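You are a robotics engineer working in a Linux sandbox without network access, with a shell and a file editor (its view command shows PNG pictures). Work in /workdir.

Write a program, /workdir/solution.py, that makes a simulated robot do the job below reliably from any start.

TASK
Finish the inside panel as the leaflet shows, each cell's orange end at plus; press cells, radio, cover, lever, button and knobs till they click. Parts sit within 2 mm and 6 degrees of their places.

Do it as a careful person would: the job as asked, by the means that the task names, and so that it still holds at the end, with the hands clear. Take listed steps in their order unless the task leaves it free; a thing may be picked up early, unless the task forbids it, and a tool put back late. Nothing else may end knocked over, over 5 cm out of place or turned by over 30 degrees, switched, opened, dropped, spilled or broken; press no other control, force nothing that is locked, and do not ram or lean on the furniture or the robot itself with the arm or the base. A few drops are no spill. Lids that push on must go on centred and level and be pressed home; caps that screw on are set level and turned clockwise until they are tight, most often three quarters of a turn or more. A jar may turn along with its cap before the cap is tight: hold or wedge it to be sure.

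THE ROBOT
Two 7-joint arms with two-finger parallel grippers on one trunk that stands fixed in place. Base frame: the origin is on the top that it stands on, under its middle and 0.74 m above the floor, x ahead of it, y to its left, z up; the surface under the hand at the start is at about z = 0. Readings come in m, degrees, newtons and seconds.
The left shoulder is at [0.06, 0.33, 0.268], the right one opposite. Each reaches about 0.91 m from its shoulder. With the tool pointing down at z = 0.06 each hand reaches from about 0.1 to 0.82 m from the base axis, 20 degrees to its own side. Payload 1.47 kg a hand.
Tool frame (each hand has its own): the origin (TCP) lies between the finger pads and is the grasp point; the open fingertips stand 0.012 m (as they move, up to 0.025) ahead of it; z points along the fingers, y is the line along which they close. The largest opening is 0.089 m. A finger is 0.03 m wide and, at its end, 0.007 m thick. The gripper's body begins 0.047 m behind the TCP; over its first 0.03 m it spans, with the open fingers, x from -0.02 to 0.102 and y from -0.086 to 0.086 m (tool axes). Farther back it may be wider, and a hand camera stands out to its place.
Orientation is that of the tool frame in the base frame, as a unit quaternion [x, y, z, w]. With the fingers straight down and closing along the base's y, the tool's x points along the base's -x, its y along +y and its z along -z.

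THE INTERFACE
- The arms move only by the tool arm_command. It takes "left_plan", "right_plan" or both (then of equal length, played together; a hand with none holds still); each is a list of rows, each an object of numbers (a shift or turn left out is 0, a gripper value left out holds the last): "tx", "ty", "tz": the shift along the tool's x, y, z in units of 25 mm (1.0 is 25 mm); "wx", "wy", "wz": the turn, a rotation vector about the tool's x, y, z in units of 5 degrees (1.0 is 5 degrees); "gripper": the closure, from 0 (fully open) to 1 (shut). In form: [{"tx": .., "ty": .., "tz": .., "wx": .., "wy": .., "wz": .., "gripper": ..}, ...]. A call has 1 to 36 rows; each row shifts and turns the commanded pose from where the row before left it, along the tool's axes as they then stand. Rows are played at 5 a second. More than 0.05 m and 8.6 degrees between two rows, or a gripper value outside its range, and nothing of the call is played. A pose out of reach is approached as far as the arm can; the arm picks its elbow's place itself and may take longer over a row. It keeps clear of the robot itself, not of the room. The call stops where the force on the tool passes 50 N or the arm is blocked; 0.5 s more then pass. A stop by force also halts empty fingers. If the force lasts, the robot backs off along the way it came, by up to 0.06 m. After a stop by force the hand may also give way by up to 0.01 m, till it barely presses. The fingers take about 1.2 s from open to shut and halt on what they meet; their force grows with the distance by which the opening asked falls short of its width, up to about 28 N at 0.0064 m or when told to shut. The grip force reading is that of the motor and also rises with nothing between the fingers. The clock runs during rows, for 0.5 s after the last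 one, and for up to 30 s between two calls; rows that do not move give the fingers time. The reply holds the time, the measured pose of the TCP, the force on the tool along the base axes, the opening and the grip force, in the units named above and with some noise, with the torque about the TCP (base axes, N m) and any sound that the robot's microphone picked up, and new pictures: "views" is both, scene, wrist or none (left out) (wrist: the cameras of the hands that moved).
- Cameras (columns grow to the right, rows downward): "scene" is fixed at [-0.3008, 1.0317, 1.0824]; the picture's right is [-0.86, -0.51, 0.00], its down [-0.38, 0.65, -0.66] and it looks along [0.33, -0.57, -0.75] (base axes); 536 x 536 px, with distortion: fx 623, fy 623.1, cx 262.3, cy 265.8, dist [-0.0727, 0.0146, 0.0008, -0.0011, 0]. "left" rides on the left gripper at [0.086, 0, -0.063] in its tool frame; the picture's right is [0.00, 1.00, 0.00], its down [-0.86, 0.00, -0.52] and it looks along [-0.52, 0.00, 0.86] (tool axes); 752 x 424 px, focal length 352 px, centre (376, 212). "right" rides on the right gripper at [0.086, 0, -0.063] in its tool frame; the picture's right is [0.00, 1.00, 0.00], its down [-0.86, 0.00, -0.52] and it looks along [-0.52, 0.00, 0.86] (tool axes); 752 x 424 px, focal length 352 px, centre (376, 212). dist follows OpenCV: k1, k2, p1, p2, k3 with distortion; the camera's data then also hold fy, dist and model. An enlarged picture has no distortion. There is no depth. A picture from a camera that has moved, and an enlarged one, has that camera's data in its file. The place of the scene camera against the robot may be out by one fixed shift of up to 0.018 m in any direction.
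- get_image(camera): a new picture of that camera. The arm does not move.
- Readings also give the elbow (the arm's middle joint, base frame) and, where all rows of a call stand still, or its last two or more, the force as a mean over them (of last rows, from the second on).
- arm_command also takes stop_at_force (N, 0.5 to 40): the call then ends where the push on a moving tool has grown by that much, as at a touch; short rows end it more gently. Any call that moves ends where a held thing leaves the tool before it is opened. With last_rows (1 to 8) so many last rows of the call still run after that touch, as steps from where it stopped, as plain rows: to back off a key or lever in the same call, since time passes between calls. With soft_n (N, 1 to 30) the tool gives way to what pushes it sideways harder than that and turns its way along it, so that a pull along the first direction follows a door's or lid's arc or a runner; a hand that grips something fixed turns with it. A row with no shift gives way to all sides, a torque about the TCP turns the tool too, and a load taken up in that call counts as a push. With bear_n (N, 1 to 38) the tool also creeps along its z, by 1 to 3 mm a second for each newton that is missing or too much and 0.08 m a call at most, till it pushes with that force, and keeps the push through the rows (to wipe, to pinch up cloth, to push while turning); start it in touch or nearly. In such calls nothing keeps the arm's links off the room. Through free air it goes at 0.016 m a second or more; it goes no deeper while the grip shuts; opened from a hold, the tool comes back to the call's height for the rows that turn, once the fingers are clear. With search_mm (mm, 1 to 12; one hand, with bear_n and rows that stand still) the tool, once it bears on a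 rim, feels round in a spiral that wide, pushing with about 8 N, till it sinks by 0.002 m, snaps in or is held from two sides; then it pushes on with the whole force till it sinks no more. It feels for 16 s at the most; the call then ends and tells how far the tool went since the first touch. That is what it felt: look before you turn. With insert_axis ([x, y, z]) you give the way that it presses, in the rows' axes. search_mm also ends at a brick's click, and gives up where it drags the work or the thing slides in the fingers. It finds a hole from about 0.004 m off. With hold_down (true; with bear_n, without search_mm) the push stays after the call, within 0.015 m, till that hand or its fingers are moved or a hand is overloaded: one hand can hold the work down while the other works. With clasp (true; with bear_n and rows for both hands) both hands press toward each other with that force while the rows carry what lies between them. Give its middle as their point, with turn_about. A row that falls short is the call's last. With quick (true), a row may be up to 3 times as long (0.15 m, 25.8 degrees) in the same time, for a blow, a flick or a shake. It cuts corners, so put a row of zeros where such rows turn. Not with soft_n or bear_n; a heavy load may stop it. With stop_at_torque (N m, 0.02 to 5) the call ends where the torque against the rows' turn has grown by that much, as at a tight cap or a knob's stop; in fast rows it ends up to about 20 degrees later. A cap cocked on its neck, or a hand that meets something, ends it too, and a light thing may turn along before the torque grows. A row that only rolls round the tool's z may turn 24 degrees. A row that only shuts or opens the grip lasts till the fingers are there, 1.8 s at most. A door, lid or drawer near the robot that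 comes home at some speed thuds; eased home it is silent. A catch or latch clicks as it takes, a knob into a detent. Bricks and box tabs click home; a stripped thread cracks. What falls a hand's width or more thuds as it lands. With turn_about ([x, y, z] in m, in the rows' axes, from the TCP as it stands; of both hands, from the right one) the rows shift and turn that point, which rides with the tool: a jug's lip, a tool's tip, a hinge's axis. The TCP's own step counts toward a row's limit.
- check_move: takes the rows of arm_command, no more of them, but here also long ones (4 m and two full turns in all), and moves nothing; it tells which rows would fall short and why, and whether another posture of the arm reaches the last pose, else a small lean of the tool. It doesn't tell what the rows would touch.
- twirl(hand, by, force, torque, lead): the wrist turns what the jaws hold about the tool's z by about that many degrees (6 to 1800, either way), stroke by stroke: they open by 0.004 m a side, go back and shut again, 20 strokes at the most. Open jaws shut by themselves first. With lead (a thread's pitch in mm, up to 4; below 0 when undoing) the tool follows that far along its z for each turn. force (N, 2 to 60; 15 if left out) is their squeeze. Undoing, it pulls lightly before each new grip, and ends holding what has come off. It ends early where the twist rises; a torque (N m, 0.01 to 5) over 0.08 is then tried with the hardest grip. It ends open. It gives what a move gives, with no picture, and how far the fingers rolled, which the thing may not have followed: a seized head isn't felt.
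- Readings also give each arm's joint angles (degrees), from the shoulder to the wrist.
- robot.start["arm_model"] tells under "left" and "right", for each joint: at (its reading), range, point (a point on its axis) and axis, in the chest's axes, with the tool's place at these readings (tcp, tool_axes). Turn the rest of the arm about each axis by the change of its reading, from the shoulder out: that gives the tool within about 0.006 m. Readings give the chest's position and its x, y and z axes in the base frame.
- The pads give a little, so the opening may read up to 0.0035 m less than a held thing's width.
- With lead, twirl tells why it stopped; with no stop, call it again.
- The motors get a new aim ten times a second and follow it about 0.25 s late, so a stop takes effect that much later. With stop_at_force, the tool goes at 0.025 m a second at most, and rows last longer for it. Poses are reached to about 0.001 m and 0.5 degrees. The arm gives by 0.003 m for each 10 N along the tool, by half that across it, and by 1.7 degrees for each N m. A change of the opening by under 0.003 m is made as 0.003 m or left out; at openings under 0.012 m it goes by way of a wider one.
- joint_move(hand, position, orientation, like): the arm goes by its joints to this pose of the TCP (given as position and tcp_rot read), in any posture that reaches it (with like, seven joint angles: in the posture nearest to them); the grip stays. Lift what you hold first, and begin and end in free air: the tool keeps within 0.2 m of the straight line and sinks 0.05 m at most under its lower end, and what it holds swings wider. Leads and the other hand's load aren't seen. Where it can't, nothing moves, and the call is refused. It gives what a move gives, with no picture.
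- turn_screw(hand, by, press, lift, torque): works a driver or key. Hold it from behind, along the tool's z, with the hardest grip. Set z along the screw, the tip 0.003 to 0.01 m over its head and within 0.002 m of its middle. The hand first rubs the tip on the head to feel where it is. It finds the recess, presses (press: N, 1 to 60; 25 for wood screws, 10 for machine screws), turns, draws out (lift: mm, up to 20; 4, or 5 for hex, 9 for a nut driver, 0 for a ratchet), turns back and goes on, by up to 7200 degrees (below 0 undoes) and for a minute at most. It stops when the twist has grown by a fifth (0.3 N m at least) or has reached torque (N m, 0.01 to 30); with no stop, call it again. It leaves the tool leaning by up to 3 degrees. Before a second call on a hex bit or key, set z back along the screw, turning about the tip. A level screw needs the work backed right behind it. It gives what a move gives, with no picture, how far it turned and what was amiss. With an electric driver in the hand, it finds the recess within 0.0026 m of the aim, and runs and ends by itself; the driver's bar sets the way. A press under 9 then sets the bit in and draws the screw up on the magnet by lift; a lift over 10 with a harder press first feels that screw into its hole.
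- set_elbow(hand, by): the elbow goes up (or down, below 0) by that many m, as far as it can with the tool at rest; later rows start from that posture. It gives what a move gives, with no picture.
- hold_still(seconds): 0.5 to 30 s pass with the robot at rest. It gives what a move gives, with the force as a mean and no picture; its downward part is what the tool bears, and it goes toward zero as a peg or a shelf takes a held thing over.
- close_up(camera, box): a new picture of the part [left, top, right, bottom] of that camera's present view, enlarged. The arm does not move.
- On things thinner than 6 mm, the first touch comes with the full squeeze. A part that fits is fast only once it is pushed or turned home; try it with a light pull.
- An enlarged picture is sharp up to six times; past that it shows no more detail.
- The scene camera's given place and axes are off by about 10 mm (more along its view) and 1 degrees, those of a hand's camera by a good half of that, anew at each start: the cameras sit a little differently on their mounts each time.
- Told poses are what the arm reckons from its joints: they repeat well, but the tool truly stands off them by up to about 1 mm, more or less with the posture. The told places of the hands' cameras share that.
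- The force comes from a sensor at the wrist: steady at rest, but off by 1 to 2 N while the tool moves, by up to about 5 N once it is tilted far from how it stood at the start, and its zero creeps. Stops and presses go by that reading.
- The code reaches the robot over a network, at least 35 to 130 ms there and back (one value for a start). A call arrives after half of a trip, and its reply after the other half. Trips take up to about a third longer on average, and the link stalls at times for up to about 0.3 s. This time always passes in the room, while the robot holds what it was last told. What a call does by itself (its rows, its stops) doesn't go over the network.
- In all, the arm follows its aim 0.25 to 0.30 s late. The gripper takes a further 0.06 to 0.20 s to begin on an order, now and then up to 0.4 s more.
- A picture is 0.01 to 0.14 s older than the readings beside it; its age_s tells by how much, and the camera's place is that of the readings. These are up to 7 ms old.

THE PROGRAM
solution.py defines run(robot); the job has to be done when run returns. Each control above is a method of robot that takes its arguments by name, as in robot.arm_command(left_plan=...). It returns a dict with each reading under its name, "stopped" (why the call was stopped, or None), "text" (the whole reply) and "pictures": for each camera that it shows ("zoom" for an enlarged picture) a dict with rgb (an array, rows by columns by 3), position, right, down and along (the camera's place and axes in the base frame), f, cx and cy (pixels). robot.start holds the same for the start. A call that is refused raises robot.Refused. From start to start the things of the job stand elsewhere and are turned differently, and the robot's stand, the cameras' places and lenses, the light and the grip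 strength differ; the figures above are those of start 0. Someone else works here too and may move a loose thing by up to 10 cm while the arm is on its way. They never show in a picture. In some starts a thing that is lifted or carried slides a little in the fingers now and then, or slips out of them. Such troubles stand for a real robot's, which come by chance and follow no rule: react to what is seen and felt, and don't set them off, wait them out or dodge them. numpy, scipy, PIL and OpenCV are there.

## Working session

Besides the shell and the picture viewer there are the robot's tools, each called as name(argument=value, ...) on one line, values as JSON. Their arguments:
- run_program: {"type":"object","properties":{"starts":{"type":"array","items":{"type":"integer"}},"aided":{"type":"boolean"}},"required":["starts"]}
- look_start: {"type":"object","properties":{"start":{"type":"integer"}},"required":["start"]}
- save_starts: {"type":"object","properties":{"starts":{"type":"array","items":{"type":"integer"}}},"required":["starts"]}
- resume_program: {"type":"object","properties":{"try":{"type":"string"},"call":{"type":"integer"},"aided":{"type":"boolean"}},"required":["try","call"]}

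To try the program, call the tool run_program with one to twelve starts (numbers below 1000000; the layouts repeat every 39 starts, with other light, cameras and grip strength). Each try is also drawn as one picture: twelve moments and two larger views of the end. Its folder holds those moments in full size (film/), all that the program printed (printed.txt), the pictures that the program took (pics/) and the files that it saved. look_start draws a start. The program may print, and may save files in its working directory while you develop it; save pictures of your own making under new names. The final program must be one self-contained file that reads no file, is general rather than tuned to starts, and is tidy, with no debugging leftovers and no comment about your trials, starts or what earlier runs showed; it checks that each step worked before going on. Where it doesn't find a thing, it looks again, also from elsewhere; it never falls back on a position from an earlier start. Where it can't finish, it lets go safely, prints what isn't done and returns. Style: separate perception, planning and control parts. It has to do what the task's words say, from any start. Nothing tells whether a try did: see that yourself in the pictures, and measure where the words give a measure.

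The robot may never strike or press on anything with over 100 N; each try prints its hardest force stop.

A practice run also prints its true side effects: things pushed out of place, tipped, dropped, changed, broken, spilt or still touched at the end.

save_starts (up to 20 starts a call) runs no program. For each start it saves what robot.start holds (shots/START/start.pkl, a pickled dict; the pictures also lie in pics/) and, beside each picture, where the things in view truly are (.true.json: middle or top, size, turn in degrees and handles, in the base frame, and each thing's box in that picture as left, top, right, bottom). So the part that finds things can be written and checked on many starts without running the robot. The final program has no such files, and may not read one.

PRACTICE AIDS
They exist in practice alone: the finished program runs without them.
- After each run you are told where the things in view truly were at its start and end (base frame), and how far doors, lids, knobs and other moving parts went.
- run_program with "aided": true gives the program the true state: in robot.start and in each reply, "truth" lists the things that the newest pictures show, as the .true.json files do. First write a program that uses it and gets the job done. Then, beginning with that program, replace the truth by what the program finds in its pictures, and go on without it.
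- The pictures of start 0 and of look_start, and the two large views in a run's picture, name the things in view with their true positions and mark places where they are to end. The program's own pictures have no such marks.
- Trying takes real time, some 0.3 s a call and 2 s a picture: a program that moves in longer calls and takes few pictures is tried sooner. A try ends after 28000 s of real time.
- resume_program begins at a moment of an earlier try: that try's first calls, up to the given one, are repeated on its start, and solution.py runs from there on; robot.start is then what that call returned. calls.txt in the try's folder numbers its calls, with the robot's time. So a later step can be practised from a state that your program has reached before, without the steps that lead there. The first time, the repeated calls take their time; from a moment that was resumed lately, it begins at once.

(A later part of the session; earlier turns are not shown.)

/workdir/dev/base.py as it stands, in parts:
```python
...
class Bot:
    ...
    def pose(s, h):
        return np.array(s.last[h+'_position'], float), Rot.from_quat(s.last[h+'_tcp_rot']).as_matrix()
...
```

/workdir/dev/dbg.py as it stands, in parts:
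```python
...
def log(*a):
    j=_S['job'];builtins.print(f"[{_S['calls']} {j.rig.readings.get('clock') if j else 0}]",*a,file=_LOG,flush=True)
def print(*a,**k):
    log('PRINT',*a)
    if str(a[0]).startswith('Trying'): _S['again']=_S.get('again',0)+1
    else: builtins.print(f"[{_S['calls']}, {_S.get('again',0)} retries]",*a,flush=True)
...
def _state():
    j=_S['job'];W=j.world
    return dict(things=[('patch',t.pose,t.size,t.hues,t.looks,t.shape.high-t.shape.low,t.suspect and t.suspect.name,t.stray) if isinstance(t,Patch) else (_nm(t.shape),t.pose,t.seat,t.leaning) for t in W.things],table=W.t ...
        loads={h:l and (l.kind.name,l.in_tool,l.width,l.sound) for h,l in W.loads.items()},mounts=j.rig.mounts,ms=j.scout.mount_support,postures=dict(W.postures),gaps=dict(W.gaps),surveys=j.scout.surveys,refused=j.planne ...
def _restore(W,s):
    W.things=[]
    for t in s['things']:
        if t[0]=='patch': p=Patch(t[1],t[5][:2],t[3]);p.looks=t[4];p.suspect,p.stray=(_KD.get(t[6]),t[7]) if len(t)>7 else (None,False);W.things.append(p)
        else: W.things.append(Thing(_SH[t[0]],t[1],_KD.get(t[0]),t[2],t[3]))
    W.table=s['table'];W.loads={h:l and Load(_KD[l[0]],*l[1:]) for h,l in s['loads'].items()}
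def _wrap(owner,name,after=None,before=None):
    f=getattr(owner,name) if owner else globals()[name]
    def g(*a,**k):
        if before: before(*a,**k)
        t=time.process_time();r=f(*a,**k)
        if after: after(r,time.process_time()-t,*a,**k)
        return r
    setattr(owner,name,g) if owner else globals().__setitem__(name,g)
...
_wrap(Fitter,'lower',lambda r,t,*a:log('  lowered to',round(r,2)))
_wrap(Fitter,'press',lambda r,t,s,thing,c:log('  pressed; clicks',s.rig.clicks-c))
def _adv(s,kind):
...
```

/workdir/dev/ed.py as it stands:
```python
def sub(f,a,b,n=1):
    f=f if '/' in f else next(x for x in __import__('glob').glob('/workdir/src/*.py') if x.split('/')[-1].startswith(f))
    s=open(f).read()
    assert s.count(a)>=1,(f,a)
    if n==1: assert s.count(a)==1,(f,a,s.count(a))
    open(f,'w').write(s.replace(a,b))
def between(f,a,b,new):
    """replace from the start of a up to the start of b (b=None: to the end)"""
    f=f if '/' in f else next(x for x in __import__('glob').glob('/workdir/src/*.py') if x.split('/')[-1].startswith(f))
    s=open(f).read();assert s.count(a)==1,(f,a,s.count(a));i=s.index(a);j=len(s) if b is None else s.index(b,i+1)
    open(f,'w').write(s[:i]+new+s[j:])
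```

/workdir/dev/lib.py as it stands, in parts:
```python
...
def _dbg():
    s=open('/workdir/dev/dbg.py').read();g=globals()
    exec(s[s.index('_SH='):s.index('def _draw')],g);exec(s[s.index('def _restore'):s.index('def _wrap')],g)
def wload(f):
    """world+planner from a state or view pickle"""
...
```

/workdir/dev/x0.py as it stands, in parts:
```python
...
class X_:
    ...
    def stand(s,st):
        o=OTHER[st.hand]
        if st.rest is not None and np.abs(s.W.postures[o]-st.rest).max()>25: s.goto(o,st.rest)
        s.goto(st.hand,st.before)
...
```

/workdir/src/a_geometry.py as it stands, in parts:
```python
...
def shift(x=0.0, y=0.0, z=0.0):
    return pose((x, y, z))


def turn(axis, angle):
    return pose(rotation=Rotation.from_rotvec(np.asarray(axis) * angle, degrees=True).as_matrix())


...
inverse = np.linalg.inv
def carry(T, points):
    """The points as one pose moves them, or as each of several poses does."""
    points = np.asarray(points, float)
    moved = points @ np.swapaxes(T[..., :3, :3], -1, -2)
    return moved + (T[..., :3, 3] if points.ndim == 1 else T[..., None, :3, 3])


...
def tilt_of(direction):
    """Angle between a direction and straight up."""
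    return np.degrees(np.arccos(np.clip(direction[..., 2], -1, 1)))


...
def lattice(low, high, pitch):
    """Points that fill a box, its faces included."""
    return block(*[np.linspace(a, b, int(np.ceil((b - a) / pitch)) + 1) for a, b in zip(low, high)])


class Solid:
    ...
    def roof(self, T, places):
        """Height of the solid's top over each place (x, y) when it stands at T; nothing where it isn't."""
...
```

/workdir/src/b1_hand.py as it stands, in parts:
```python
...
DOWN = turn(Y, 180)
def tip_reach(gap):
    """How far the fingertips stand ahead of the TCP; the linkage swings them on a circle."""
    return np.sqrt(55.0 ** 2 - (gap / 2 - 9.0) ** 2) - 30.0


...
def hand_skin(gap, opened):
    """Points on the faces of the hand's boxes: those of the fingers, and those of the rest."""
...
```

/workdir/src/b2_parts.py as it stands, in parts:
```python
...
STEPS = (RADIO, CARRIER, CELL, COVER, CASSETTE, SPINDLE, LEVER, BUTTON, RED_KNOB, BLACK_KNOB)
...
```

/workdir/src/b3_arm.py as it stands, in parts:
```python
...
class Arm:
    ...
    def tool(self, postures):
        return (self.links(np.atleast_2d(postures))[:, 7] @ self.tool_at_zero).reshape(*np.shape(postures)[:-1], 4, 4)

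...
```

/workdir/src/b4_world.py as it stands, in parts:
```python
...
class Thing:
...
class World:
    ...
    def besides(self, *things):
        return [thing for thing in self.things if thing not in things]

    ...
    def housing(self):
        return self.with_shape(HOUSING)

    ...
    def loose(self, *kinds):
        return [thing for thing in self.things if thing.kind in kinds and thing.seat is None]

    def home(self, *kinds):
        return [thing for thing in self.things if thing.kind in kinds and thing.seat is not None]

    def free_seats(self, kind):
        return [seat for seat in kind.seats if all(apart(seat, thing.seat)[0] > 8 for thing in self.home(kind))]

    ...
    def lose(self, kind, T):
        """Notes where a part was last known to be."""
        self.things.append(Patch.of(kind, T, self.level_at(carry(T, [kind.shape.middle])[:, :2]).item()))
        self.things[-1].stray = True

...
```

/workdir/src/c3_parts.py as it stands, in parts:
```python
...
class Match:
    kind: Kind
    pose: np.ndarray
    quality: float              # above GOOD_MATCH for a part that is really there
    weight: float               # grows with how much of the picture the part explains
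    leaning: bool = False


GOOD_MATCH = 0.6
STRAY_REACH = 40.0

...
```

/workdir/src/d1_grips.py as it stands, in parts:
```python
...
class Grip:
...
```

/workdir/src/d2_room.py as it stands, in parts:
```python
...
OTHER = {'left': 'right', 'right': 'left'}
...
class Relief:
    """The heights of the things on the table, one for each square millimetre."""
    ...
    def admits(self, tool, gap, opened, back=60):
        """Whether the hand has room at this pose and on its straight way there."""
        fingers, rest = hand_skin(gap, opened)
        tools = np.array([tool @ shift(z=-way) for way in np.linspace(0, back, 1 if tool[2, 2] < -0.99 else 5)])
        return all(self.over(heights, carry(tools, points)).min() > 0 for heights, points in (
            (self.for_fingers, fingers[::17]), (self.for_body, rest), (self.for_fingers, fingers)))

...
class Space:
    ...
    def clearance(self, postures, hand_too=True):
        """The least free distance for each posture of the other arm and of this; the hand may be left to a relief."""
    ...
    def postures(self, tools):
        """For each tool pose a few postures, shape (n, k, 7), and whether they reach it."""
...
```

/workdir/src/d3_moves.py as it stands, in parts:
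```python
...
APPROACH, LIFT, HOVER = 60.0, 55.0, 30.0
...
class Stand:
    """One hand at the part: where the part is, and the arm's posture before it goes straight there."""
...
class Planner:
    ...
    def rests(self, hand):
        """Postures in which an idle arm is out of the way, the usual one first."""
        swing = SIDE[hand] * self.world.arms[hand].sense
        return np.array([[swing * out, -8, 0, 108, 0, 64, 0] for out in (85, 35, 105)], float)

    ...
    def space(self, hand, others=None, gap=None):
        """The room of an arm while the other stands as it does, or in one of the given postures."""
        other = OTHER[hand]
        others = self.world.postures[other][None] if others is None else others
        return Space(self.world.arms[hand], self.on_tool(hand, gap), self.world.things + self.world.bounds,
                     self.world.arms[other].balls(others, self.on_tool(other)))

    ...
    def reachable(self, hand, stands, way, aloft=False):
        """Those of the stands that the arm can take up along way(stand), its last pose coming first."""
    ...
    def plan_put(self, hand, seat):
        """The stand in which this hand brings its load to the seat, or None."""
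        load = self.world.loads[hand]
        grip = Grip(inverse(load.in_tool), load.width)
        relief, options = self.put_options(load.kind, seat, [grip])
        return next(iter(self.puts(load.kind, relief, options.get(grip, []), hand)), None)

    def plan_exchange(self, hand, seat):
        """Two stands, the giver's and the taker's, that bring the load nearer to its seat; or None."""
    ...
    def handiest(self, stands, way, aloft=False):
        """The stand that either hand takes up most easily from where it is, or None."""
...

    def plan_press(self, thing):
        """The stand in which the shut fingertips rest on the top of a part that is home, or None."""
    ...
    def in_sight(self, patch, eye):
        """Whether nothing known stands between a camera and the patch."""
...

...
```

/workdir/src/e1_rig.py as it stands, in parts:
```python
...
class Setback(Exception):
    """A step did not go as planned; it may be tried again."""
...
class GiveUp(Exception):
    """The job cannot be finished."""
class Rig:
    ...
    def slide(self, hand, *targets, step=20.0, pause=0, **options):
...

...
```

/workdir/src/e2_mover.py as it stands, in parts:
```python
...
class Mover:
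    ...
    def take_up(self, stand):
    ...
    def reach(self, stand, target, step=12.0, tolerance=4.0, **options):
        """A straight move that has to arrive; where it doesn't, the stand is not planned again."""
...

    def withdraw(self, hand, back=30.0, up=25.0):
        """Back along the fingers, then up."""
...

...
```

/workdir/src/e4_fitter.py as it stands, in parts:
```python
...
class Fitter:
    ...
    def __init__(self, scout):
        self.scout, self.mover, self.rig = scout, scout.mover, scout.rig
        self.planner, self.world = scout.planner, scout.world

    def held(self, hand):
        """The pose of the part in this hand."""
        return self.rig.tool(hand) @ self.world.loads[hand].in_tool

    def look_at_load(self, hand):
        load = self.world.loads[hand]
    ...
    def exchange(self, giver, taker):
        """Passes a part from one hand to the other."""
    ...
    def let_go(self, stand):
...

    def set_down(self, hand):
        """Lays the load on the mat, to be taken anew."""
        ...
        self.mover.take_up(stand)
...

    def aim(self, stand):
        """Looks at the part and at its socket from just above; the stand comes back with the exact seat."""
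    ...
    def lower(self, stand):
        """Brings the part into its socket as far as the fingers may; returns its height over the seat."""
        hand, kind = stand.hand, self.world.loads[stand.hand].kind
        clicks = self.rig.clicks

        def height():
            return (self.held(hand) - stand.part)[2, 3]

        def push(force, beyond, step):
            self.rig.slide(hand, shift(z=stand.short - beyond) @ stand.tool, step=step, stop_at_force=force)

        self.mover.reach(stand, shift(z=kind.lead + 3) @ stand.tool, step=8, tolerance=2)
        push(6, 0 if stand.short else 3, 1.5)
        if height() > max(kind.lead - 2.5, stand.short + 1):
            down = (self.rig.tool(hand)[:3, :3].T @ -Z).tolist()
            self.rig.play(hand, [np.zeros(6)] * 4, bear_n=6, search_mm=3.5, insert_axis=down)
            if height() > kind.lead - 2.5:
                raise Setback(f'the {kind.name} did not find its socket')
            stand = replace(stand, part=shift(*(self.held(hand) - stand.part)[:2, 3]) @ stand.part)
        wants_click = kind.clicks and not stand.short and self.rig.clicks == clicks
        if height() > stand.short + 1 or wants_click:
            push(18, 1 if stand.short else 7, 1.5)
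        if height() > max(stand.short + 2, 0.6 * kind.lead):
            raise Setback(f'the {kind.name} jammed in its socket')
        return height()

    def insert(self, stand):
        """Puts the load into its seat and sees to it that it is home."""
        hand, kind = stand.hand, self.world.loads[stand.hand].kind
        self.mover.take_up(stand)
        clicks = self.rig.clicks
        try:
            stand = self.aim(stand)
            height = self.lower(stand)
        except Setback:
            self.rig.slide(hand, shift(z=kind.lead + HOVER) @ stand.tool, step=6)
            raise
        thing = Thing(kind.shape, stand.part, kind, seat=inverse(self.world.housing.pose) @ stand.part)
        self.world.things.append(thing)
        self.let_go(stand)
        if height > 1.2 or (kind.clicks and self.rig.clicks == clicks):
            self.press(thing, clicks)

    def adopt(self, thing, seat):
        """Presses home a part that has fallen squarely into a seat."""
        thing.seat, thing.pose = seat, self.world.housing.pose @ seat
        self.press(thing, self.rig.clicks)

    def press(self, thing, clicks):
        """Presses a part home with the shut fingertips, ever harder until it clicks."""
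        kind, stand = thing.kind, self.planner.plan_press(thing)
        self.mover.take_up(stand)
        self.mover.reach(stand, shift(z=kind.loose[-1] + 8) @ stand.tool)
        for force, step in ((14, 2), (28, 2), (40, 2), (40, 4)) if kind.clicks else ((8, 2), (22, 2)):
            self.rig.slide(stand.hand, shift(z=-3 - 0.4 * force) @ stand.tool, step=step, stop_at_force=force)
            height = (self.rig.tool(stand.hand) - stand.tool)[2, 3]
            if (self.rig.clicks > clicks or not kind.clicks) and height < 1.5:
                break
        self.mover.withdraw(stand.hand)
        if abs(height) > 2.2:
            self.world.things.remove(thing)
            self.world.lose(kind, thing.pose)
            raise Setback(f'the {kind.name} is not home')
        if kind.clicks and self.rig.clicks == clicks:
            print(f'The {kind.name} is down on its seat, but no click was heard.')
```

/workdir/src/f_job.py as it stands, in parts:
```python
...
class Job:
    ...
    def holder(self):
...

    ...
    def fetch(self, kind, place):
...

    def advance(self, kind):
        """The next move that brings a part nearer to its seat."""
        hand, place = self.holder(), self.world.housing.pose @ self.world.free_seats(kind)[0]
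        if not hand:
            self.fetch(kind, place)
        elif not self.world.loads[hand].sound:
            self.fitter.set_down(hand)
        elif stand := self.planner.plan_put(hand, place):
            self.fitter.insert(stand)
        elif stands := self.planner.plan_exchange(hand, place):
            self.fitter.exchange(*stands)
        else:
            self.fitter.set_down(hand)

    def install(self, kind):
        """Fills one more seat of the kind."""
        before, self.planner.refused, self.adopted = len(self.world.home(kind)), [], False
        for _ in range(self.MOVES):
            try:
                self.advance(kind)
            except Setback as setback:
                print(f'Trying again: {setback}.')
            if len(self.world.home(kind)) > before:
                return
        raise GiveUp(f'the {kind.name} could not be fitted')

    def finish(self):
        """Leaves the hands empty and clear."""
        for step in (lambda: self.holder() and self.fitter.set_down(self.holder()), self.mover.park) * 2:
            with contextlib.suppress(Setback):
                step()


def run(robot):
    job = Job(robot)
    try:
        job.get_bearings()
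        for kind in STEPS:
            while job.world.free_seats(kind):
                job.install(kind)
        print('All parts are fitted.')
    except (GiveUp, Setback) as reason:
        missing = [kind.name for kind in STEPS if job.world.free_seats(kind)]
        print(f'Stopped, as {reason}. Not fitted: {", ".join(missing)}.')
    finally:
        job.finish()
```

```bash
cd /workdir && cat > dev/t_press.py <<'E'
exec(open('/workdir/dev/lib.py').read())
W,P=wload(sys.argv[1])
thing=W.home(*STEPS)[-1];print(thing.kind.name,thing.pose[:3,3],W.postures,W.gaps)
relief = Relief(W.besides(thing), finger_room=0)
under = carry(thing.pose, lattice((-4, -4, 0), (4, 4, 0), 1))[:, :2]
top = max(solid.roof(thing.pose, under).max() for solid in thing.shape.solids)
over = pose(np.r_[thing.pose[:2, 3], top], W.housing.pose[:3, :3])
for yaw in range(0,360,90):
    st=Stand('', Grip(turn(Z, yaw) @ DOWN @ shift(z=-tip_reach(0)), 0), over, 0.0)
    print(yaw,relief.admits(shift(z=1) @ st.tool, 0, 0),end=' ')
    for hand in OTHER:
        sp=P.space(hand,P.rests(OTHER[hand]),0)
        q,u=sp.postures([st.tool]);print(hand,u.sum(),u.any() and sp.clearance(q[u],False).max(axis=1),len(P.reachable(hand,[st],lambda stand: [stand.tool, shift(z=thing.kind.loose[-1] + HOVER) @ stand.tool])),end=' ')
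    print()
r=P.plan_press(thing);print(r and (r.hand,r.cost,r.before))
E
export OMP_NUM_THREADS=1; python dev/t_press.py runs/029_start121/s0220.pkl;  python dev/t_press.py runs/029_start139/s0145.pkl; cat src/b2_parts.py
```

```text
cell [ 220.97 -278.83   29.98] {'left': array([-81.7,  -8.1,  -3. , 108. ,  -0.8,  64. ,   0.5]), 'right': array([ 11.4, -37. ,   0.5, 166.6,   3.9,  65.4,   9.5])} {'left': 8.0, 'right': 17.9}
0 True left 5 [-39.75 -52.08 -22.6 ] 0 right 0 False 0 
90 True left 5 [-39.76 -52.08 -22.6 ] 0 right 0 False 0 
180 True left 5 [-39.72 -52.05 -22.56] 0 right 1 [8.5 8.5 8.5] 0 
270 True left 5 [-44.03 -60.05 -24.93] 0 right 0 False 0 
None
cell [ 220.47 -276.78   30.05] {'left': array([-81.7,  -8.1,  -2.9, 108.1,  -0.7,  63.9,   0.7]), 'right': array([  52.7,  -29.8,  -18.6,  162.3,  162.4,  -43.4, -131.8])} {'left': 14.0, 'right': 18.0}
0 True left 5 [-38.4  -51.   -21.37] 0 right 0 False 0 
90 True left 5 [-38.41 -51.   -21.37] 0 right 0 False 0 
180 True left 5 [-38.37 -50.97 -21.33] 0 right 1 [7.98 7.98 7.98] 0 
270 True left 5 [-42.65 -58.95 -23.7 ] 0 right 0 False 0 
None
# ======================================================================================
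# Models: the parts, the housing and the furniture
#
# A part's frame has its origin at the foot of the axis along which it goes in, and is parallel to the
# housing's frame once the part is home. That lies in the middle of the housing's top, y toward the knobs.
# ======================================================================================

# Tests on a view's colour: (blue over red, want of green, brightness), all in logarithms.
HUES = {
    'blue': lambda colour: colour[..., 0] > 0.45,
    'red': lambda colour: (colour[..., 0] < -0.6) & (colour[..., 1] > 0.45),
    'yellow': lambda colour: (colour[..., 0] < -0.6) & (colour[..., 1] < 0.45),
}


@dataclass
class Pinch:
    """Two opposite faces that the pads can take: a frame between them with its y across, and their half sizes."""
    frame: np.ndarray
    width: float
    half: tuple
    cost: float = 0.0
    leans: tuple = tuple(range(0, 360, 15))     # the directions from which the fingers may come


def pinch(across, at, width, half, cost=0.0):
    lie = {'x': turn(Z, 90), 'y': np.eye(4), 'z': turn(X, 90)}[across]
    return [Pinch(shift(*at) @ lie, width, half, cost)]


def round_pinches(diameter, low, high, cost=0.0):
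    return [Pinch(shift(z=(low + high) / 2) @ turn(Z, angle), diameter, (0, (high - low) / 2), cost)
            for angle in range(0, 180, 15)]


@dataclass
class Badge:
    """A mark that tells the ends of a part apart."""
    points: np.ndarray
    hue: str                    # None for print
    flip: np.ndarray            # turns the part end for end
    facing: np.ndarray          # the line along which it is seen best


@dataclass(eq=False)
class Kind:
    name: str
    shape: Shape
    pinches: list
    order: int                  # in how many positions about its axis it looks the same
    seats: list                 # where it ends in the housing's frame
    lead: float                 # how far above its seat it first meets its socket
    loose: tuple = (0,)         # how far above its seat the fingers may let it go
    clicks: bool = True
    bite: float = 3.0           # how far the pads must reach onto its faces
    axis: np.ndarray = field(default_factory=lambda: Z)
    hue: str = None
    badge: Badge = None
    base: 'Kind' = None         # the part that forms its socket, where the housing doesn't

    @property
    def turns(self):
        return np.array([turn(self.axis, 360 * k / self.order) for k in range(self.order)])

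    def upright(self, T):
        """The same pose with a part that can roll rolled until its z points highest."""
        return T @ turn(X, -np.degrees(np.arctan2(T[2, 1], T[2, 2]))) if self.axis is X else T

    def filling(self):
        points = lattice(self.shape.low + 0.3, self.shape.high - 0.3, max(1.2, self.shape.radius / 22))
        return points[self.shape.distance(points) < 0]


def mark(outline, z, at=(0, 0)):
    return at_height(outline + at, z), Z


def carrier_shape():
    solids = [slab(58, 90, 0, 3, bottom=0.8)] + [slab(3, 90, 2.8, 20.5, top=0.6, at=(x, 0)) for x in (27.5, -27.5)]
    solids += [slab(24, 3, 2.8, 8.5, top=0.7, at=(0, y + side)) for y in CELL_ROWS for side in (9, -9)]
    return Shape(solids, [mark(rectangle(3, 6.6), 3.3, (-16.5, y)) for y in CELL_ROWS], spacing=0.8)


def knob_kind(name, blade, diameter, shoulder, y, hue=None):
    shape = Shape([slab(blade, 4, 0, 9.5, bottom=0.6), disc(diameter, 9, shoulder, top=1, bottom=0.8),
                   slab(diameter - 0.4, 8.2, shoulder - 0.5, 26, corner=2.2, top=1)], spacing=0.5)
    fin = (0, 0, (shoulder + 25) / 2), (25 - shoulder) / 2
    pinches = (pinch('y', fin[0], 8.2, (diameter / 2 - 2.5, fin[1]))
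               + pinch('x', fin[0], diameter - 0.4, (2, fin[1]), cost=3)
               + pinch('y', (0, 0, 5), 4, (blade / 2, 4), cost=2) + pinch('x', (0, 0, 5), blade, (2, 4), cost=2)
               + round_pinches(diameter, 9.8, shoulder - 1, cost=2))
    return Kind(name, shape, pinches, 2, [shift(0, y, -9)], lead=9, loose=(0, 2), hue=hue)


CELL_ROWS = (32.25, 10.75, -10.75, -32.25)
POCKET, HUB = -110.0, 12.0
LYING = turn(Y, 90)

RADIO = Kind(
    'radio', Shape([slab(28, 10, 0, 25, bottom=0.8)], spacing=0.5),
    pinch('y', (0, 0, 13), 10, (14, 12)) + pinch('x', (0, 0, 13), 28, (5, 12), cost=0.5)
    + pinch('z', (0, 0, 12.5), 25, (13, 4.2), cost=1),
    2, [shift(0, -40, -15)], lead=15, loose=(0, 3), hue='blue',
    badge=Badge(lattice((-9, -2, 25.1), (9, 2, 25.1), 0.4), None, shift(z=25) @ turn(Y, 180), Z))
CARRIER = Kind(
    'carrier', carrier_shape(),
    pinch('x', (0, 0, 10.5), 58, (45, 9.5))
    + pinch('x', (27.5, 0, 14), 3, (45, 6), cost=3) + pinch('x', (-27.5, 0, 14), 3, (45, 6), cost=3),
    1, [shift(0, POCKET, -15)], lead=15, loose=(0, 2, 4), clicks=False,
    badge=Badge(np.concatenate([lattice((16, y - 2, 3.4), (20, y + 2, 3.4), 0.8) for y in CELL_ROWS]
                               + [lattice((26.8, -40, 20.7), (28.2, 40, 20.7), 1.4)]), 'red', turn(Z, 180), Y))
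CELL = Kind(
    'cell', Shape([carry(LYING, solid) for solid in (disc(14.26, -25, 10, bottom=0.7), disc(14.26, 10, 24.1, top=0.7),
                                                     disc(5, 21, 25, sides=12))], spacing=0.6),
    [Pinch(turn(X, roll), 14.26, (23.5, 0), abs(roll) / 15, tuple(range(135, 226, 5))) for roll in (0, 15, -15, 30, -30)],
    24, [shift(0, POCKET + y, -4.9) for y in CELL_ROWS], lead=17, loose=(7, 9, 11, 13), bite=1.2, axis=X,
    hue='yellow', base=CARRIER,
    badge=Badge(carry(LYING, disc(14.5, 13, 22, top=0.1, bottom=0.1)), 'yellow', turn(Z, 180), Y))
COVER = Kind(
    'cover', Shape([slab(66, 100, 0, 9, corner=5, top=1), slab(32, 12, 8.5, 17.7, corner=2, top=0.8)], spacing=0.8),
    pinch('y', (0, 0, 13), 12, (14, 4)) + pinch('x', (0, 0, 13), 32, (4, 4), cost=1)
    + pinch('x', (0, 0, 4), 66, (45, 4), cost=1),
    2, [shift(0, POCKET, 0)], lead=6)
CASSETTE = Kind(
    'cassette', Shape([disc(32, 0, 9.9, top=0.2, bottom=0.5), slab(40, 6, 0, 9.9), disc(22, 9.5, 18, top=1)],
                      [mark(rectangle(10.35, 10.35), 18), mark(rectangle(8.5, 8.5), 17)], spacing=0.5),
    round_pinches(22, 10, 17) + round_pinches(32, 0.5, 9.7, cost=1),
    2, [shift(0, HUB, -10)], lead=10, loose=(0, 3), clicks=False, hue='yellow')
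SPINDLE = Kind(
    'spindle', Shape([slab(8, 8, 0, 40, top=0.8, bottom=0.8)], spacing=0.5),
    pinch('x', (0, 0, 20), 8, (4, 19)) + pinch('y', (0, 0, 20), 8, (4, 19)),
    4, [shift(0, HUB, -15)], lead=23, loose=(0, 4), clicks=False, base=CASSETTE)
LEVER = Kind(
    'lever', Shape([disc(24, 0, 22.5, bottom=0.8), slab(35, 94, 22, 31, corner=5, top=1, bottom=1, at=(0, -25))],
                   [mark(circle(10.4, 12), 31), mark(circle(8.4, 12), 30)], spacing=0.7),
    pinch('x', (0, 0, 26.5), 35, (17, 3.5)) + pinch('x', (0, -42, 26.5), 35, (25, 3.5), cost=0.5)
    + pinch('z', (0, -44, 26.5), 9, (16.5, 27), cost=1) + round_pinches(24, 1, 22, cost=2),
    1, [shift(0, HUB, 8)], lead=17, base=SPINDLE)
BUTTON = Kind(
    'button', Shape([disc(8, 0, 7.5, bottom=0.7, sides=16), disc(21, 6.8, 14.5, top=1.5)], spacing=0.5),
    round_pinches(20.6, 7.2, 13) + round_pinches(8, 0.7, 6.8, cost=1) + pinch('z', (0, 0, 7.25), 14.5, (2.4, 2.4), cost=2),
    24, [shift(0, HUB, 32)], lead=7, base=LEVER)
RED_KNOB = knob_kind('privacy knob', 8, 23, 13, 115.5, 'red')
BLACK_KNOB = knob_kind('thumb knob', 12, 27, 14, 68)

STEPS = (RADIO, CARRIER, CELL, COVER, CASSETTE, SPINDLE, LEVER, BUTTON, RED_KNOB, BLACK_KNOB)
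PALE = (CARRIER, SPINDLE, BUTTON)       # their colour is lost on the white boards


def housing_shape():
    marks = [mark(circle(4.5, 12), 0.5, at) for at in ((26, -53.8), (-26, -53.8), (0, 157.5))]
    marks.append(mark(circle(5, 12), 0, (26, -18)))
    for wider, z in ((2, 0), (0, -1)):
        for across, along, y in ((58.4, 90.4, POCKET), (28.2, 10.2, -40), (12.3, 4.3, 68), (8.3, 4.3, 115.5)):
            marks.append(mark(rectangle(across + wider, along + wider), z, (0, y)))
        half = circle(32.9 + wider, 32)[1:16:2]
        notch = np.array([40.4 + wider, 6.4 + wider]) / 2
        half[[0, -1], 1] = notch[1]
        half = np.r_[[notch], half, [notch * [-1, 1]]]
        marks.append(mark(np.r_[half, -half], z, (0, HUB)))
    return Shape([slab(70, 335, -26, 0, corner=7.5, top=1, at=(0, -1))], marks, spacing=0.8)


HOUSING = housing_shape()
HOUSING_TOP = 35.0
POCKET_WALLS = Shape([block(xs, ys, (-26, 0)) for xs, ys in (
    ((-35, 35), (POCKET + 45.5, 166.5)), ((-35, 35), (-168.5, POCKET - 45.5)),
    ((-35, -29.5), (-168, 0)), ((29.5, 35), (-168, 0)))], spacing=50)
SUNKEN = shift(z=-0.7)      # walls that hide what lies in the housing must leave the chamfers of its sockets in sight
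FIXTURE = Shape([block((-59, 47), (-192, 192), (-35, -22)), block((-42, 42), (-175, 175), (-26, -10))], spacing=4)
HOLDER = (-35, 75, 5)       # where the spindle stands on the parts board
PEGS = Shape([slab(26, 26, 5, 18, at=HOLDER[:2]), slab(22, 18, 5, 15, at=(-35, 15)), slab(22, 18, 5, 15, at=(-35, -45)),
              slab(7.6, 7.6, 5, 20, at=(35, 73)), slab(20, 9, 5, 27, at=(35, 5)),
              disc(16, 5, 13, sides=12) + (35, -88, 0)], spacing=2)
PARTS_BOARD = Shape([slab(140, 220, 0, 5, corner=6)] + [peg.corners for peg in PEGS.solids], spacing=2)
CELL_BOARD = Shape([slab(70, 190, 0, 5, corner=6, top=0.7)] + [slab(28, 3, 4.8, 10.5, top=0.8, at=(0, 48 * k + side))
                                                      for k in (-1.5, -0.5, 0.5, 1.5) for side in (9, -9)], spacing=2)
BOARDS, BOARD_TOP = (PARTS_BOARD, CELL_BOARD), 5.0
EASEL = Shape([np.r_[block((-96, 97), (-210, 210), (0, 3)), block((55, 97), (-210, 210), (265,))]], spacing=5)
MAST = Shape([disc(106, 0, 55), block((-140, 35), (-35, 35), (50, 90)), block((-140, 73), (-26, 26), (86, 103)),
              loft((circle(44, 8) + (-5, 0), 100), (circle(44, 8) + (-200, 0), 1000))], spacing=20)
ARM_FOOT = Shape([disc(130, 0, 12), disc(96, 0, 200), block((-95, -40), (-30, 30), (0, 55))], spacing=20)
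BEHIND = Shape([block((-700, -130), (-1000, 1000), (0, 330))], spacing=200)     # room that the cameras never see
BEYOND = Shape([block((0, 800), (-1500, 1500), (0, 1500))], spacing=500)        # past the table's far edge
AHEAD = Shape([block((360, 800), (-700, 700), (0, 268))], spacing=200)          # where the easel may stand
```

```bash
cd /workdir && cat dev/ed.py && cat src/b1_hand.py | sed -n 1,57p && python - <<'E'
exec(open('/workdir/dev/ed.py').read())
between('d3','    def plan_press(self, thing):','    def in_sight(', '''    def plan_press(self, thing):
        """The stand in which the shut fingertips, or if they lean an edge of them, rest on a part that is home; or None."""
        relief = Relief(self.world.besides(thing), finger_room=0)
        under = carry(thing.pose, lattice((-4, -4, 0), (4, 4, 0), 1))[:, :2]
        top = max(solid.roof(thing.pose, under).max() for solid in thing.shape.solids)
        over = pose(np.r_[thing.pose[:2, 3], top], self.world.housing.pose[:3, :3])
        for leans in ((0,), (10, -10), (20, -20), (32, -32)):
            stands = [Stand('', Grip(turn(Z, yaw) @ DOWN @ turn(X, lean) @ shift(0, -7 * np.sign(lean), -tip_reach(0)), 0),
                            over, 0.0, cost=bool(yaw % 180) * 1.5)
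                      for yaw in range(0, 360, 30 if any(leans) else 90) for lean in leans]
            stands = [stand for stand in stands if relief.admits(shift(z=1) @ stand.tool, 0, 0)] or stands
            if found := self.handiest(stands, lambda stand: [stand.tool, shift(z=thing.kind.loose[-1] + HOVER) @ stand.tool]):
                return found
        return None

''')
E
cat >> dev/t_press.py <<'E'
if r:
    f,_=hand_skin(0,0);p=carry(r.tool,f);k=p[:,2]<p[:,2].min()+.3;print(tilt_of(-r.tool[:3,2]),p[k].mean(axis=0),over[:3,3])
E
export OMP_NUM_THREADS=1; python dev/t_press.py runs/029_start121/s0220.pkl | tail -2;  python dev/t_press.py runs/029_start139/s0145.pkl | tail -2
```

```text
def sub(f,a,b,n=1):
    f=f if '/' in f else next(x for x in __import__('glob').glob('/workdir/src/*.py') if x.split('/')[-1].startswith(f))
    s=open(f).read()
    assert s.count(a)>=1,(f,a)
    if n==1: assert s.count(a)==1,(f,a,s.count(a))
    open(f,'w').write(s.replace(a,b))
def between(f,a,b,new):
    """replace from the start of a up to the start of b (b=None: to the end)"""
    f=f if '/' in f else next(x for x in __import__('glob').glob('/workdir/src/*.py') if x.split('/')[-1].startswith(f))
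    s=open(f).read();assert s.count(a)==1,(f,a,s.count(a));i=s.index(a);j=len(s) if b is None else s.index(b,i+1)
    open(f,'w').write(s[:i]+new+s[j:])
# ======================================================================================
# Models: the hand
# ======================================================================================

FULL_GAP = 88.8
CAMERA = pose((86.2, 0, -62.9), Rotation.from_euler('zy', (90, -31.05), degrees=True).as_matrix())
FOCAL, PICTURE = 351.5, np.array([752, 424])
DOWN = turn(Y, 180)


def tip_reach(gap):
    """How far the fingertips stand ahead of the TCP; the linkage swings them on a circle."""
    return np.sqrt(55.0 ** 2 - (gap / 2 - 9.0) ** 2) - 30.0


@functools.cache
def finger_shape(gap, ends_only=False):
    """Both fingers in the tool frame."""
    tip, solids = tip_reach(gap), []
    for side in (1, -1):
        for plate in (slab(32, 40, 2, 7, corner=4), slab(30, 38, 0, 2, corner=3)):
            solids.append(np.c_[plate[:, 0], side * (gap / 2 + plate[:, 2]), tip - 20 + plate[:, 1]])
        if not ends_only:
            solids.append(block((-8, 8), side * (gap / 2 + np.array([7, 13.5])), (tip - 50, tip - 7)))
            solids.append(block((-14, 14), side * (gap / 2 + np.array([2, 18])), (tip - 70, tip - 40)))
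    return Shape(solids, spacing=0.7)


def hand_boxes(gap, opened):
    """Boxes (low, high) that hold the hand while it opens from one gap to another: the fingers, then the rest."""
    inner, outer, tip = gap / 2, opened / 2, max(tip_reach(gap), tip_reach(opened))
    fingers = np.array([[(-16, inner, tip - 42), (16, outer + 7, tip - 1.2)],
                        [(-13.5, inner, tip - 3), (13.5, outer + 7, tip)],
                        [(-8, inner + 7, tip - 42), (8, outer + 13.5, tip - 6.5)]])
    links = np.array([[(-16, inner, -50), (16, outer + 20, tip - 40)], [(-10, 20, -92), (10, outer + 42, -44)]])
    body = np.array([[(-24, -50, -85), (26, 50, -47)], [(-38, -50, -160), (38, 50, -85)],
                     [(-58, -18, -122), (-38, 18, -84)], [(38, -8, -130), (80, 8, -85)],
                     [(73, -16, -102), (112, 16, -62)]])
    return [np.concatenate([boxes, np.sort(boxes * [1, -1, 1], axis=1), *more])
            for boxes, more in ((fingers, []), (links, [body]))]


@functools.cache
def hand_skin(gap, opened):
    """Points on the faces of the hand's boxes: those of the fingers, and those of the rest."""
    skins = []
    for boxes, pitch in zip(hand_boxes(gap, opened), (3.0, 12.0)):
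        points = [(lattice(low, high, pitch), low, high) for low, high in boxes]
        skins.append(np.concatenate([p[((p == low) | (p == high)).any(axis=1)] for p, low, high in points]))
    return skins


def box_distance(boxes, points):
    """Distance from the nearest of the points (..., n, 3) to the nearest box."""
    points = points[..., None, :]
    outside = np.maximum(np.maximum(boxes[:, 0] - points, points - boxes[:, 1]), 0)
    return np.sqrt((outside ** 2).sum(axis=-1).min(axis=(-1, -2)))
('left', np.float64(5.0403211862800354), array([71.52, 33.62,  2.22, 93.15,  8.27, 46.64, 38.18]))
10.000000825575212 [ 220.97 -278.83   37.11] [ 220.97 -278.83   37.11]
('left', np.float64(4.886147069855928), array([71.5 , 33.23,  2.22, 93.77,  8.34, 46.42, 38.  ]))
10.000000715070401 [ 220.47 -276.78   37.17] [ 220.47 -276.78   37.17]
```

```bash
cd /workdir && python - <<'E'
exec(open('/workdir/dev/ed.py').read())
sub('b4',"""    leaning: bool = False

    @property
    def middle""","""    leaning: bool = False
    proud: bool = False         # in its socket, but still to be pressed

    @property
    def middle""")
sub('b4',"""    def free_seats(self, kind):""","""    def unfinished(self, kind):
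        \"\"\"How many seats of the kind are not yet properly filled.\"\"\"
        return len(kind.seats) - sum(not thing.proud for thing in self.home(kind))

    def free_seats(self, kind):""")
sub('e4',"""        self.planner, self.world = scout.planner, scout.world

    def held(""","""        self.planner, self.world = scout.planner, scout.world
        self.earlier_clicks = 0     # those heard before the part in work came to its socket

    def wants_click(self, kind):
        return kind.clicks and self.rig.clicks == self.earlier_clicks

    def held(""")
sub('e4',"""        hand, kind = stand.hand, self.world.loads[stand.hand].kind
        clicks = self.rig.clicks

        def height""","""        hand, kind = stand.hand, self.world.loads[stand.hand].kind
        self.earlier_clicks = self.rig.clicks

        def height""")
sub('e4',"""        wants_click = kind.clicks and not stand.short and self.rig.clicks == clicks
        if height() > stand.short + 1 or wants_click:""","""        if height() > stand.short + 1 or (self.wants_click(kind) and not stand.short):""")
between('e4','    def insert(self, stand):',None,'''    def insert(self, stand):
        """Puts the load into its socket and lets it go there."""
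        hand, kind = stand.hand, self.world.loads[stand.hand].kind
        self.mover.take_up(stand)
        try:
            stand = self.aim(stand)
            height = self.lower(stand)
        except Setback:
            self.rig.slide(hand, shift(z=kind.lead + HOVER) @ stand.tool, step=6)
            raise
        self.world.things.append(Thing(kind.shape, stand.part, kind, seat=inverse(self.world.housing.pose) @ stand.part,
                                       proud=height > 1.2 or self.wants_click(kind)))
        self.let_go(stand)

    def adopt(self, thing, seat):
        """A part that has fallen squarely into a seat only has to be pressed."""
        thing.seat, thing.pose, thing.proud = seat, self.world.housing.pose @ seat, True
        self.earlier_clicks = self.rig.clicks

    def press(self, thing):
        """Presses a part home with the shut fingertips, ever harder until it clicks."""
        kind, stand = thing.kind, self.planner.plan_press(thing)
        self.mover.take_up(stand)
        self.mover.reach(stand, shift(z=kind.loose[-1] + 8) @ stand.tool)
        for force, step in ((14, 2), (28, 2), (40, 2), (40, 4)) if kind.clicks else ((8, 2), (22, 2)):
            self.rig.slide(stand.hand, shift(z=-3 - 0.4 * force) @ stand.tool, step=step, stop_at_force=force)
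            height = (self.rig.tool(stand.hand) - stand.tool)[2, 3]
            if height < 1.5 and not self.wants_click(kind):
                break
        self.mover.withdraw(stand.hand)
        thing.proud = False
        if abs(height) > 2.2:
            self.world.things.remove(thing)
            self.world.lose(kind, thing.pose)
            raise Setback(f'the {kind.name} is not home')
        if self.wants_click(kind):
            print(f'The {kind.name} is down on its seat, but no click was heard.')
''')
between('f_job','    def advance(self, kind):','    def finish(self):','''    def advance(self, kind):
        """The next move that brings a part nearer to its seat."""
        if proud := [thing for thing in self.world.home(kind) if thing.proud]:
            return self.fitter.press(proud[0])
        hand, place = self.holder(), self.world.housing.pose @ self.world.free_seats(kind)[0]
        if not hand:
            return self.fetch(kind, place)
        if self.world.loads[hand].sound:
            if stand := self.planner.plan_put(hand, place):
                return self.fitter.insert(stand)
            if stands := self.planner.plan_exchange(hand, place):
                return self.fitter.exchange(*stands)
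        return self.fitter.set_down(hand)

    def install(self, kind):
        """Fills one more seat of the kind."""
        before, self.planner.refused, self.adopted = self.world.unfinished(kind), [], False
        for _ in range(self.MOVES):
            try:
                self.advance(kind)
            except Setback as setback:
                print(f'Trying again: {setback}.')
            if self.world.unfinished(kind) < before:
                return
        raise GiveUp(f'the {kind.name} could not be fitted')

''')
sub('f_job',"while job.world.free_seats(kind):","while job.world.unfinished(kind):")
sub('f_job',"for kind in STEPS if job.world.free_seats(kind)]","for kind in STEPS if job.world.unfinished(kind)]")
sub('/workdir/dev/dbg.py',"_wrap(Fitter,'press',lambda r,t,s,thing,c:log('  pressed; clicks',s.rig.clicks-c))","_wrap(Fitter,'press',lambda r,t,s,thing:log('  pressed; clicks',s.rig.clicks-s.earlier_clicks))")
sub('/workdir/dev/dbg.py',"t.pose,t.seat,t.leaning) for t","t.pose,t.seat,t.leaning,t.proud) for t")
sub('/workdir/dev/dbg.py',"_KD.get(t[0]),t[2],t[3]))","_KD.get(t[0]),*t[2:]))")
E
grep -h PRINT runs/029*/log.txt | sed 's/^\[[0-9]* [0-9.]*\]//' | sort | uniq -c | sort -rn | grep -v "end clock"; grep -n "PRINT Try" runs/029*/log.txt | grep -v "127" | cut -c10-150
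```

```text
     21  PRINT Trying again: the robot refused joint_move: it found no way there; nothing moved.
     11  PRINT All parts are fitted.
      6  PRINT Trying again: no free way for the left arm.
      2  PRINT Trying again: the fingers missed the button.
      2  PRINT Trying again: the cell slipped out of the fingers.
      2  PRINT Trying again: the cassette has moved in the fingers.
      2  PRINT Trying again: no posture found for the next move.
      1  PRINT Trying again: the right hand did not arrive.
      1  PRINT Trying again: the radio slipped out of the fingers.
      1  PRINT Trying again: the radio jammed in its socket.
      1  PRINT Trying again: the left arm was stopped on its way.
      1  PRINT Trying again: the fingers missed the cassette.
      1  PRINT Trying again: the fingers missed the carrier.
      1  PRINT Trying again: the cassette jammed in its socket.
      1  PRINT Trying again: the carrier is not home.
      1  PRINT Trying again: the carrier has moved in the fingers.
      1  PRINT Trying again: the button lies a little otherwise than it seemed.
      1  PRINT Stopped, as the button is nowhere to be seen. Not fitted: button, privacy knob, thumb knob.
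start120/log.txt:306:[263 478.1] PRINT Trying again: the cassette has moved in the fingers.
start121/log.txt:62:[65 121.7] PRINT Trying again: the radio slipped out of the fingers.
start121/log.txt:157:[144 289.6] PRINT Trying again: the carrier is not home.
start121/log.txt:250:[220 462.7] PRINT Trying again: no posture found for the next move.
start121/log.txt:425:[362 735.4] PRINT Trying again: the fingers missed the cassette.
start123/log.txt:73:[73 147.8] PRINT Trying again: the radio jammed in its socket.
start123/log.txt:348:[295 598.0] PRINT Trying again: the cassette jammed in its socket.
start124/log.txt:103:[100 206.5] PRINT Trying again: the carrier has moved in the fingers.
start125/log.txt:240:[212 397.1] PRINT Trying again: the cell slipped out of the fingers.
start125/log.txt:336:[292 536.7] PRINT Trying again: the right hand did not arrive.
start126/log.txt:102:[99 203.7] PRINT Trying again: the fingers missed the carrier.
start128/log.txt:403:[338 619.8] PRINT Trying again: the robot refused joint_move: it found no way there; nothing moved.
start128/log.txt:421:[348 634.3] PRINT Trying again: the robot refused joint_move: it found no way there; nothing moved.
start128/log.txt:436:[355 645.5] PRINT Trying again: the robot refused joint_move: it found no way there; nothing moved.
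start128/log.txt:448:[359 645.5] PRINT Trying again: the robot refused joint_move: it found no way there; nothing moved.
start128/log.txt:471:[373 684.7] PRINT Trying again: the robot refused joint_move: it found no way there; nothing moved.
start128/log.txt:485:[379 704.2] PRINT Trying again: the robot refused joint_move: it found no way there; nothing moved.
start128/log.txt:502:[388 726.1] PRINT Trying again: the robot refused joint_move: it found no way there; nothing moved.
start128/log.txt:519:[397 744.1] PRINT Trying again: the robot refused joint_move: it found no way there; nothing moved.
start128/log.txt:540:[409 774.4] PRINT Trying again: the robot refused joint_move: it found no way there; nothing moved.
start128/log.txt:570:[426 813.6] PRINT Trying again: the robot refused joint_move: it found no way there; nothing moved.
start128/log.txt:671:[503 961.3] PRINT Trying again: the robot refused joint_move: it found no way there; nothing moved.
start139/log.txt:162:[145 310.4] PRINT Trying again: no posture found for the next move.
start142/log.txt:418:[352 630.7] PRINT Trying again: the robot refused joint_move: it found no way there; nothing moved.
start142/log.txt:433:[359 639.9] PRINT Trying again: the robot refused joint_move: it found no way there; nothing moved.
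start142/log.txt:447:[365 647.7] PRINT Trying again: the robot refused joint_move: it found no way there; nothing moved.
start142/log.txt:464:[374 655.4] PRINT Trying again: the robot refused joint_move: it found no way there; nothing moved.
start142/log.txt:479:[381 662.1] PRINT Trying again: the robot refused joint_move: it found no way there; nothing moved.
start142/log.txt:510:[399 690.4] PRINT Trying again: the robot refused joint_move: it found no way there; nothing moved.
start142/log.txt:524:[405 700.2] PRINT Trying again: the robot refused joint_move: it found no way there; nothing moved.
start142/log.txt:538:[411 708.6] PRINT Trying again: the robot refused joint_move: it found no way there; nothing moved.
start147/log.txt:84:[81 161.3] PRINT Trying again: the left arm was stopped on its way.
start147/log.txt:376:[319 623.8] PRINT Trying again: no free way for the left arm.
start147/log.txt:381:[319 623.8] PRINT Trying again: no free way for the left arm.
start147/log.txt:386:[319 623.8] PRINT Trying again: no free way for the left arm.
start147/log.txt:391:[319 623.8] PRINT Trying again: no free way for the left arm.
start147/log.txt:396:[319 623.8] PRINT Trying again: no free way for the left arm.
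start147/log.txt:401:[319 623.8] PRINT Trying again: no free way for the left arm.
start147/log.txt:438:[340 692.9] PRINT Trying again: the robot refused joint_move: it found no way there; nothing moved.
start147/log.txt:452:[346 699.2] PRINT Trying again: the robot refused joint_move: it found no way there; nothing moved.
start147/log.txt:503:[388 785.4] PRINT Trying again: the fingers missed the button.
```

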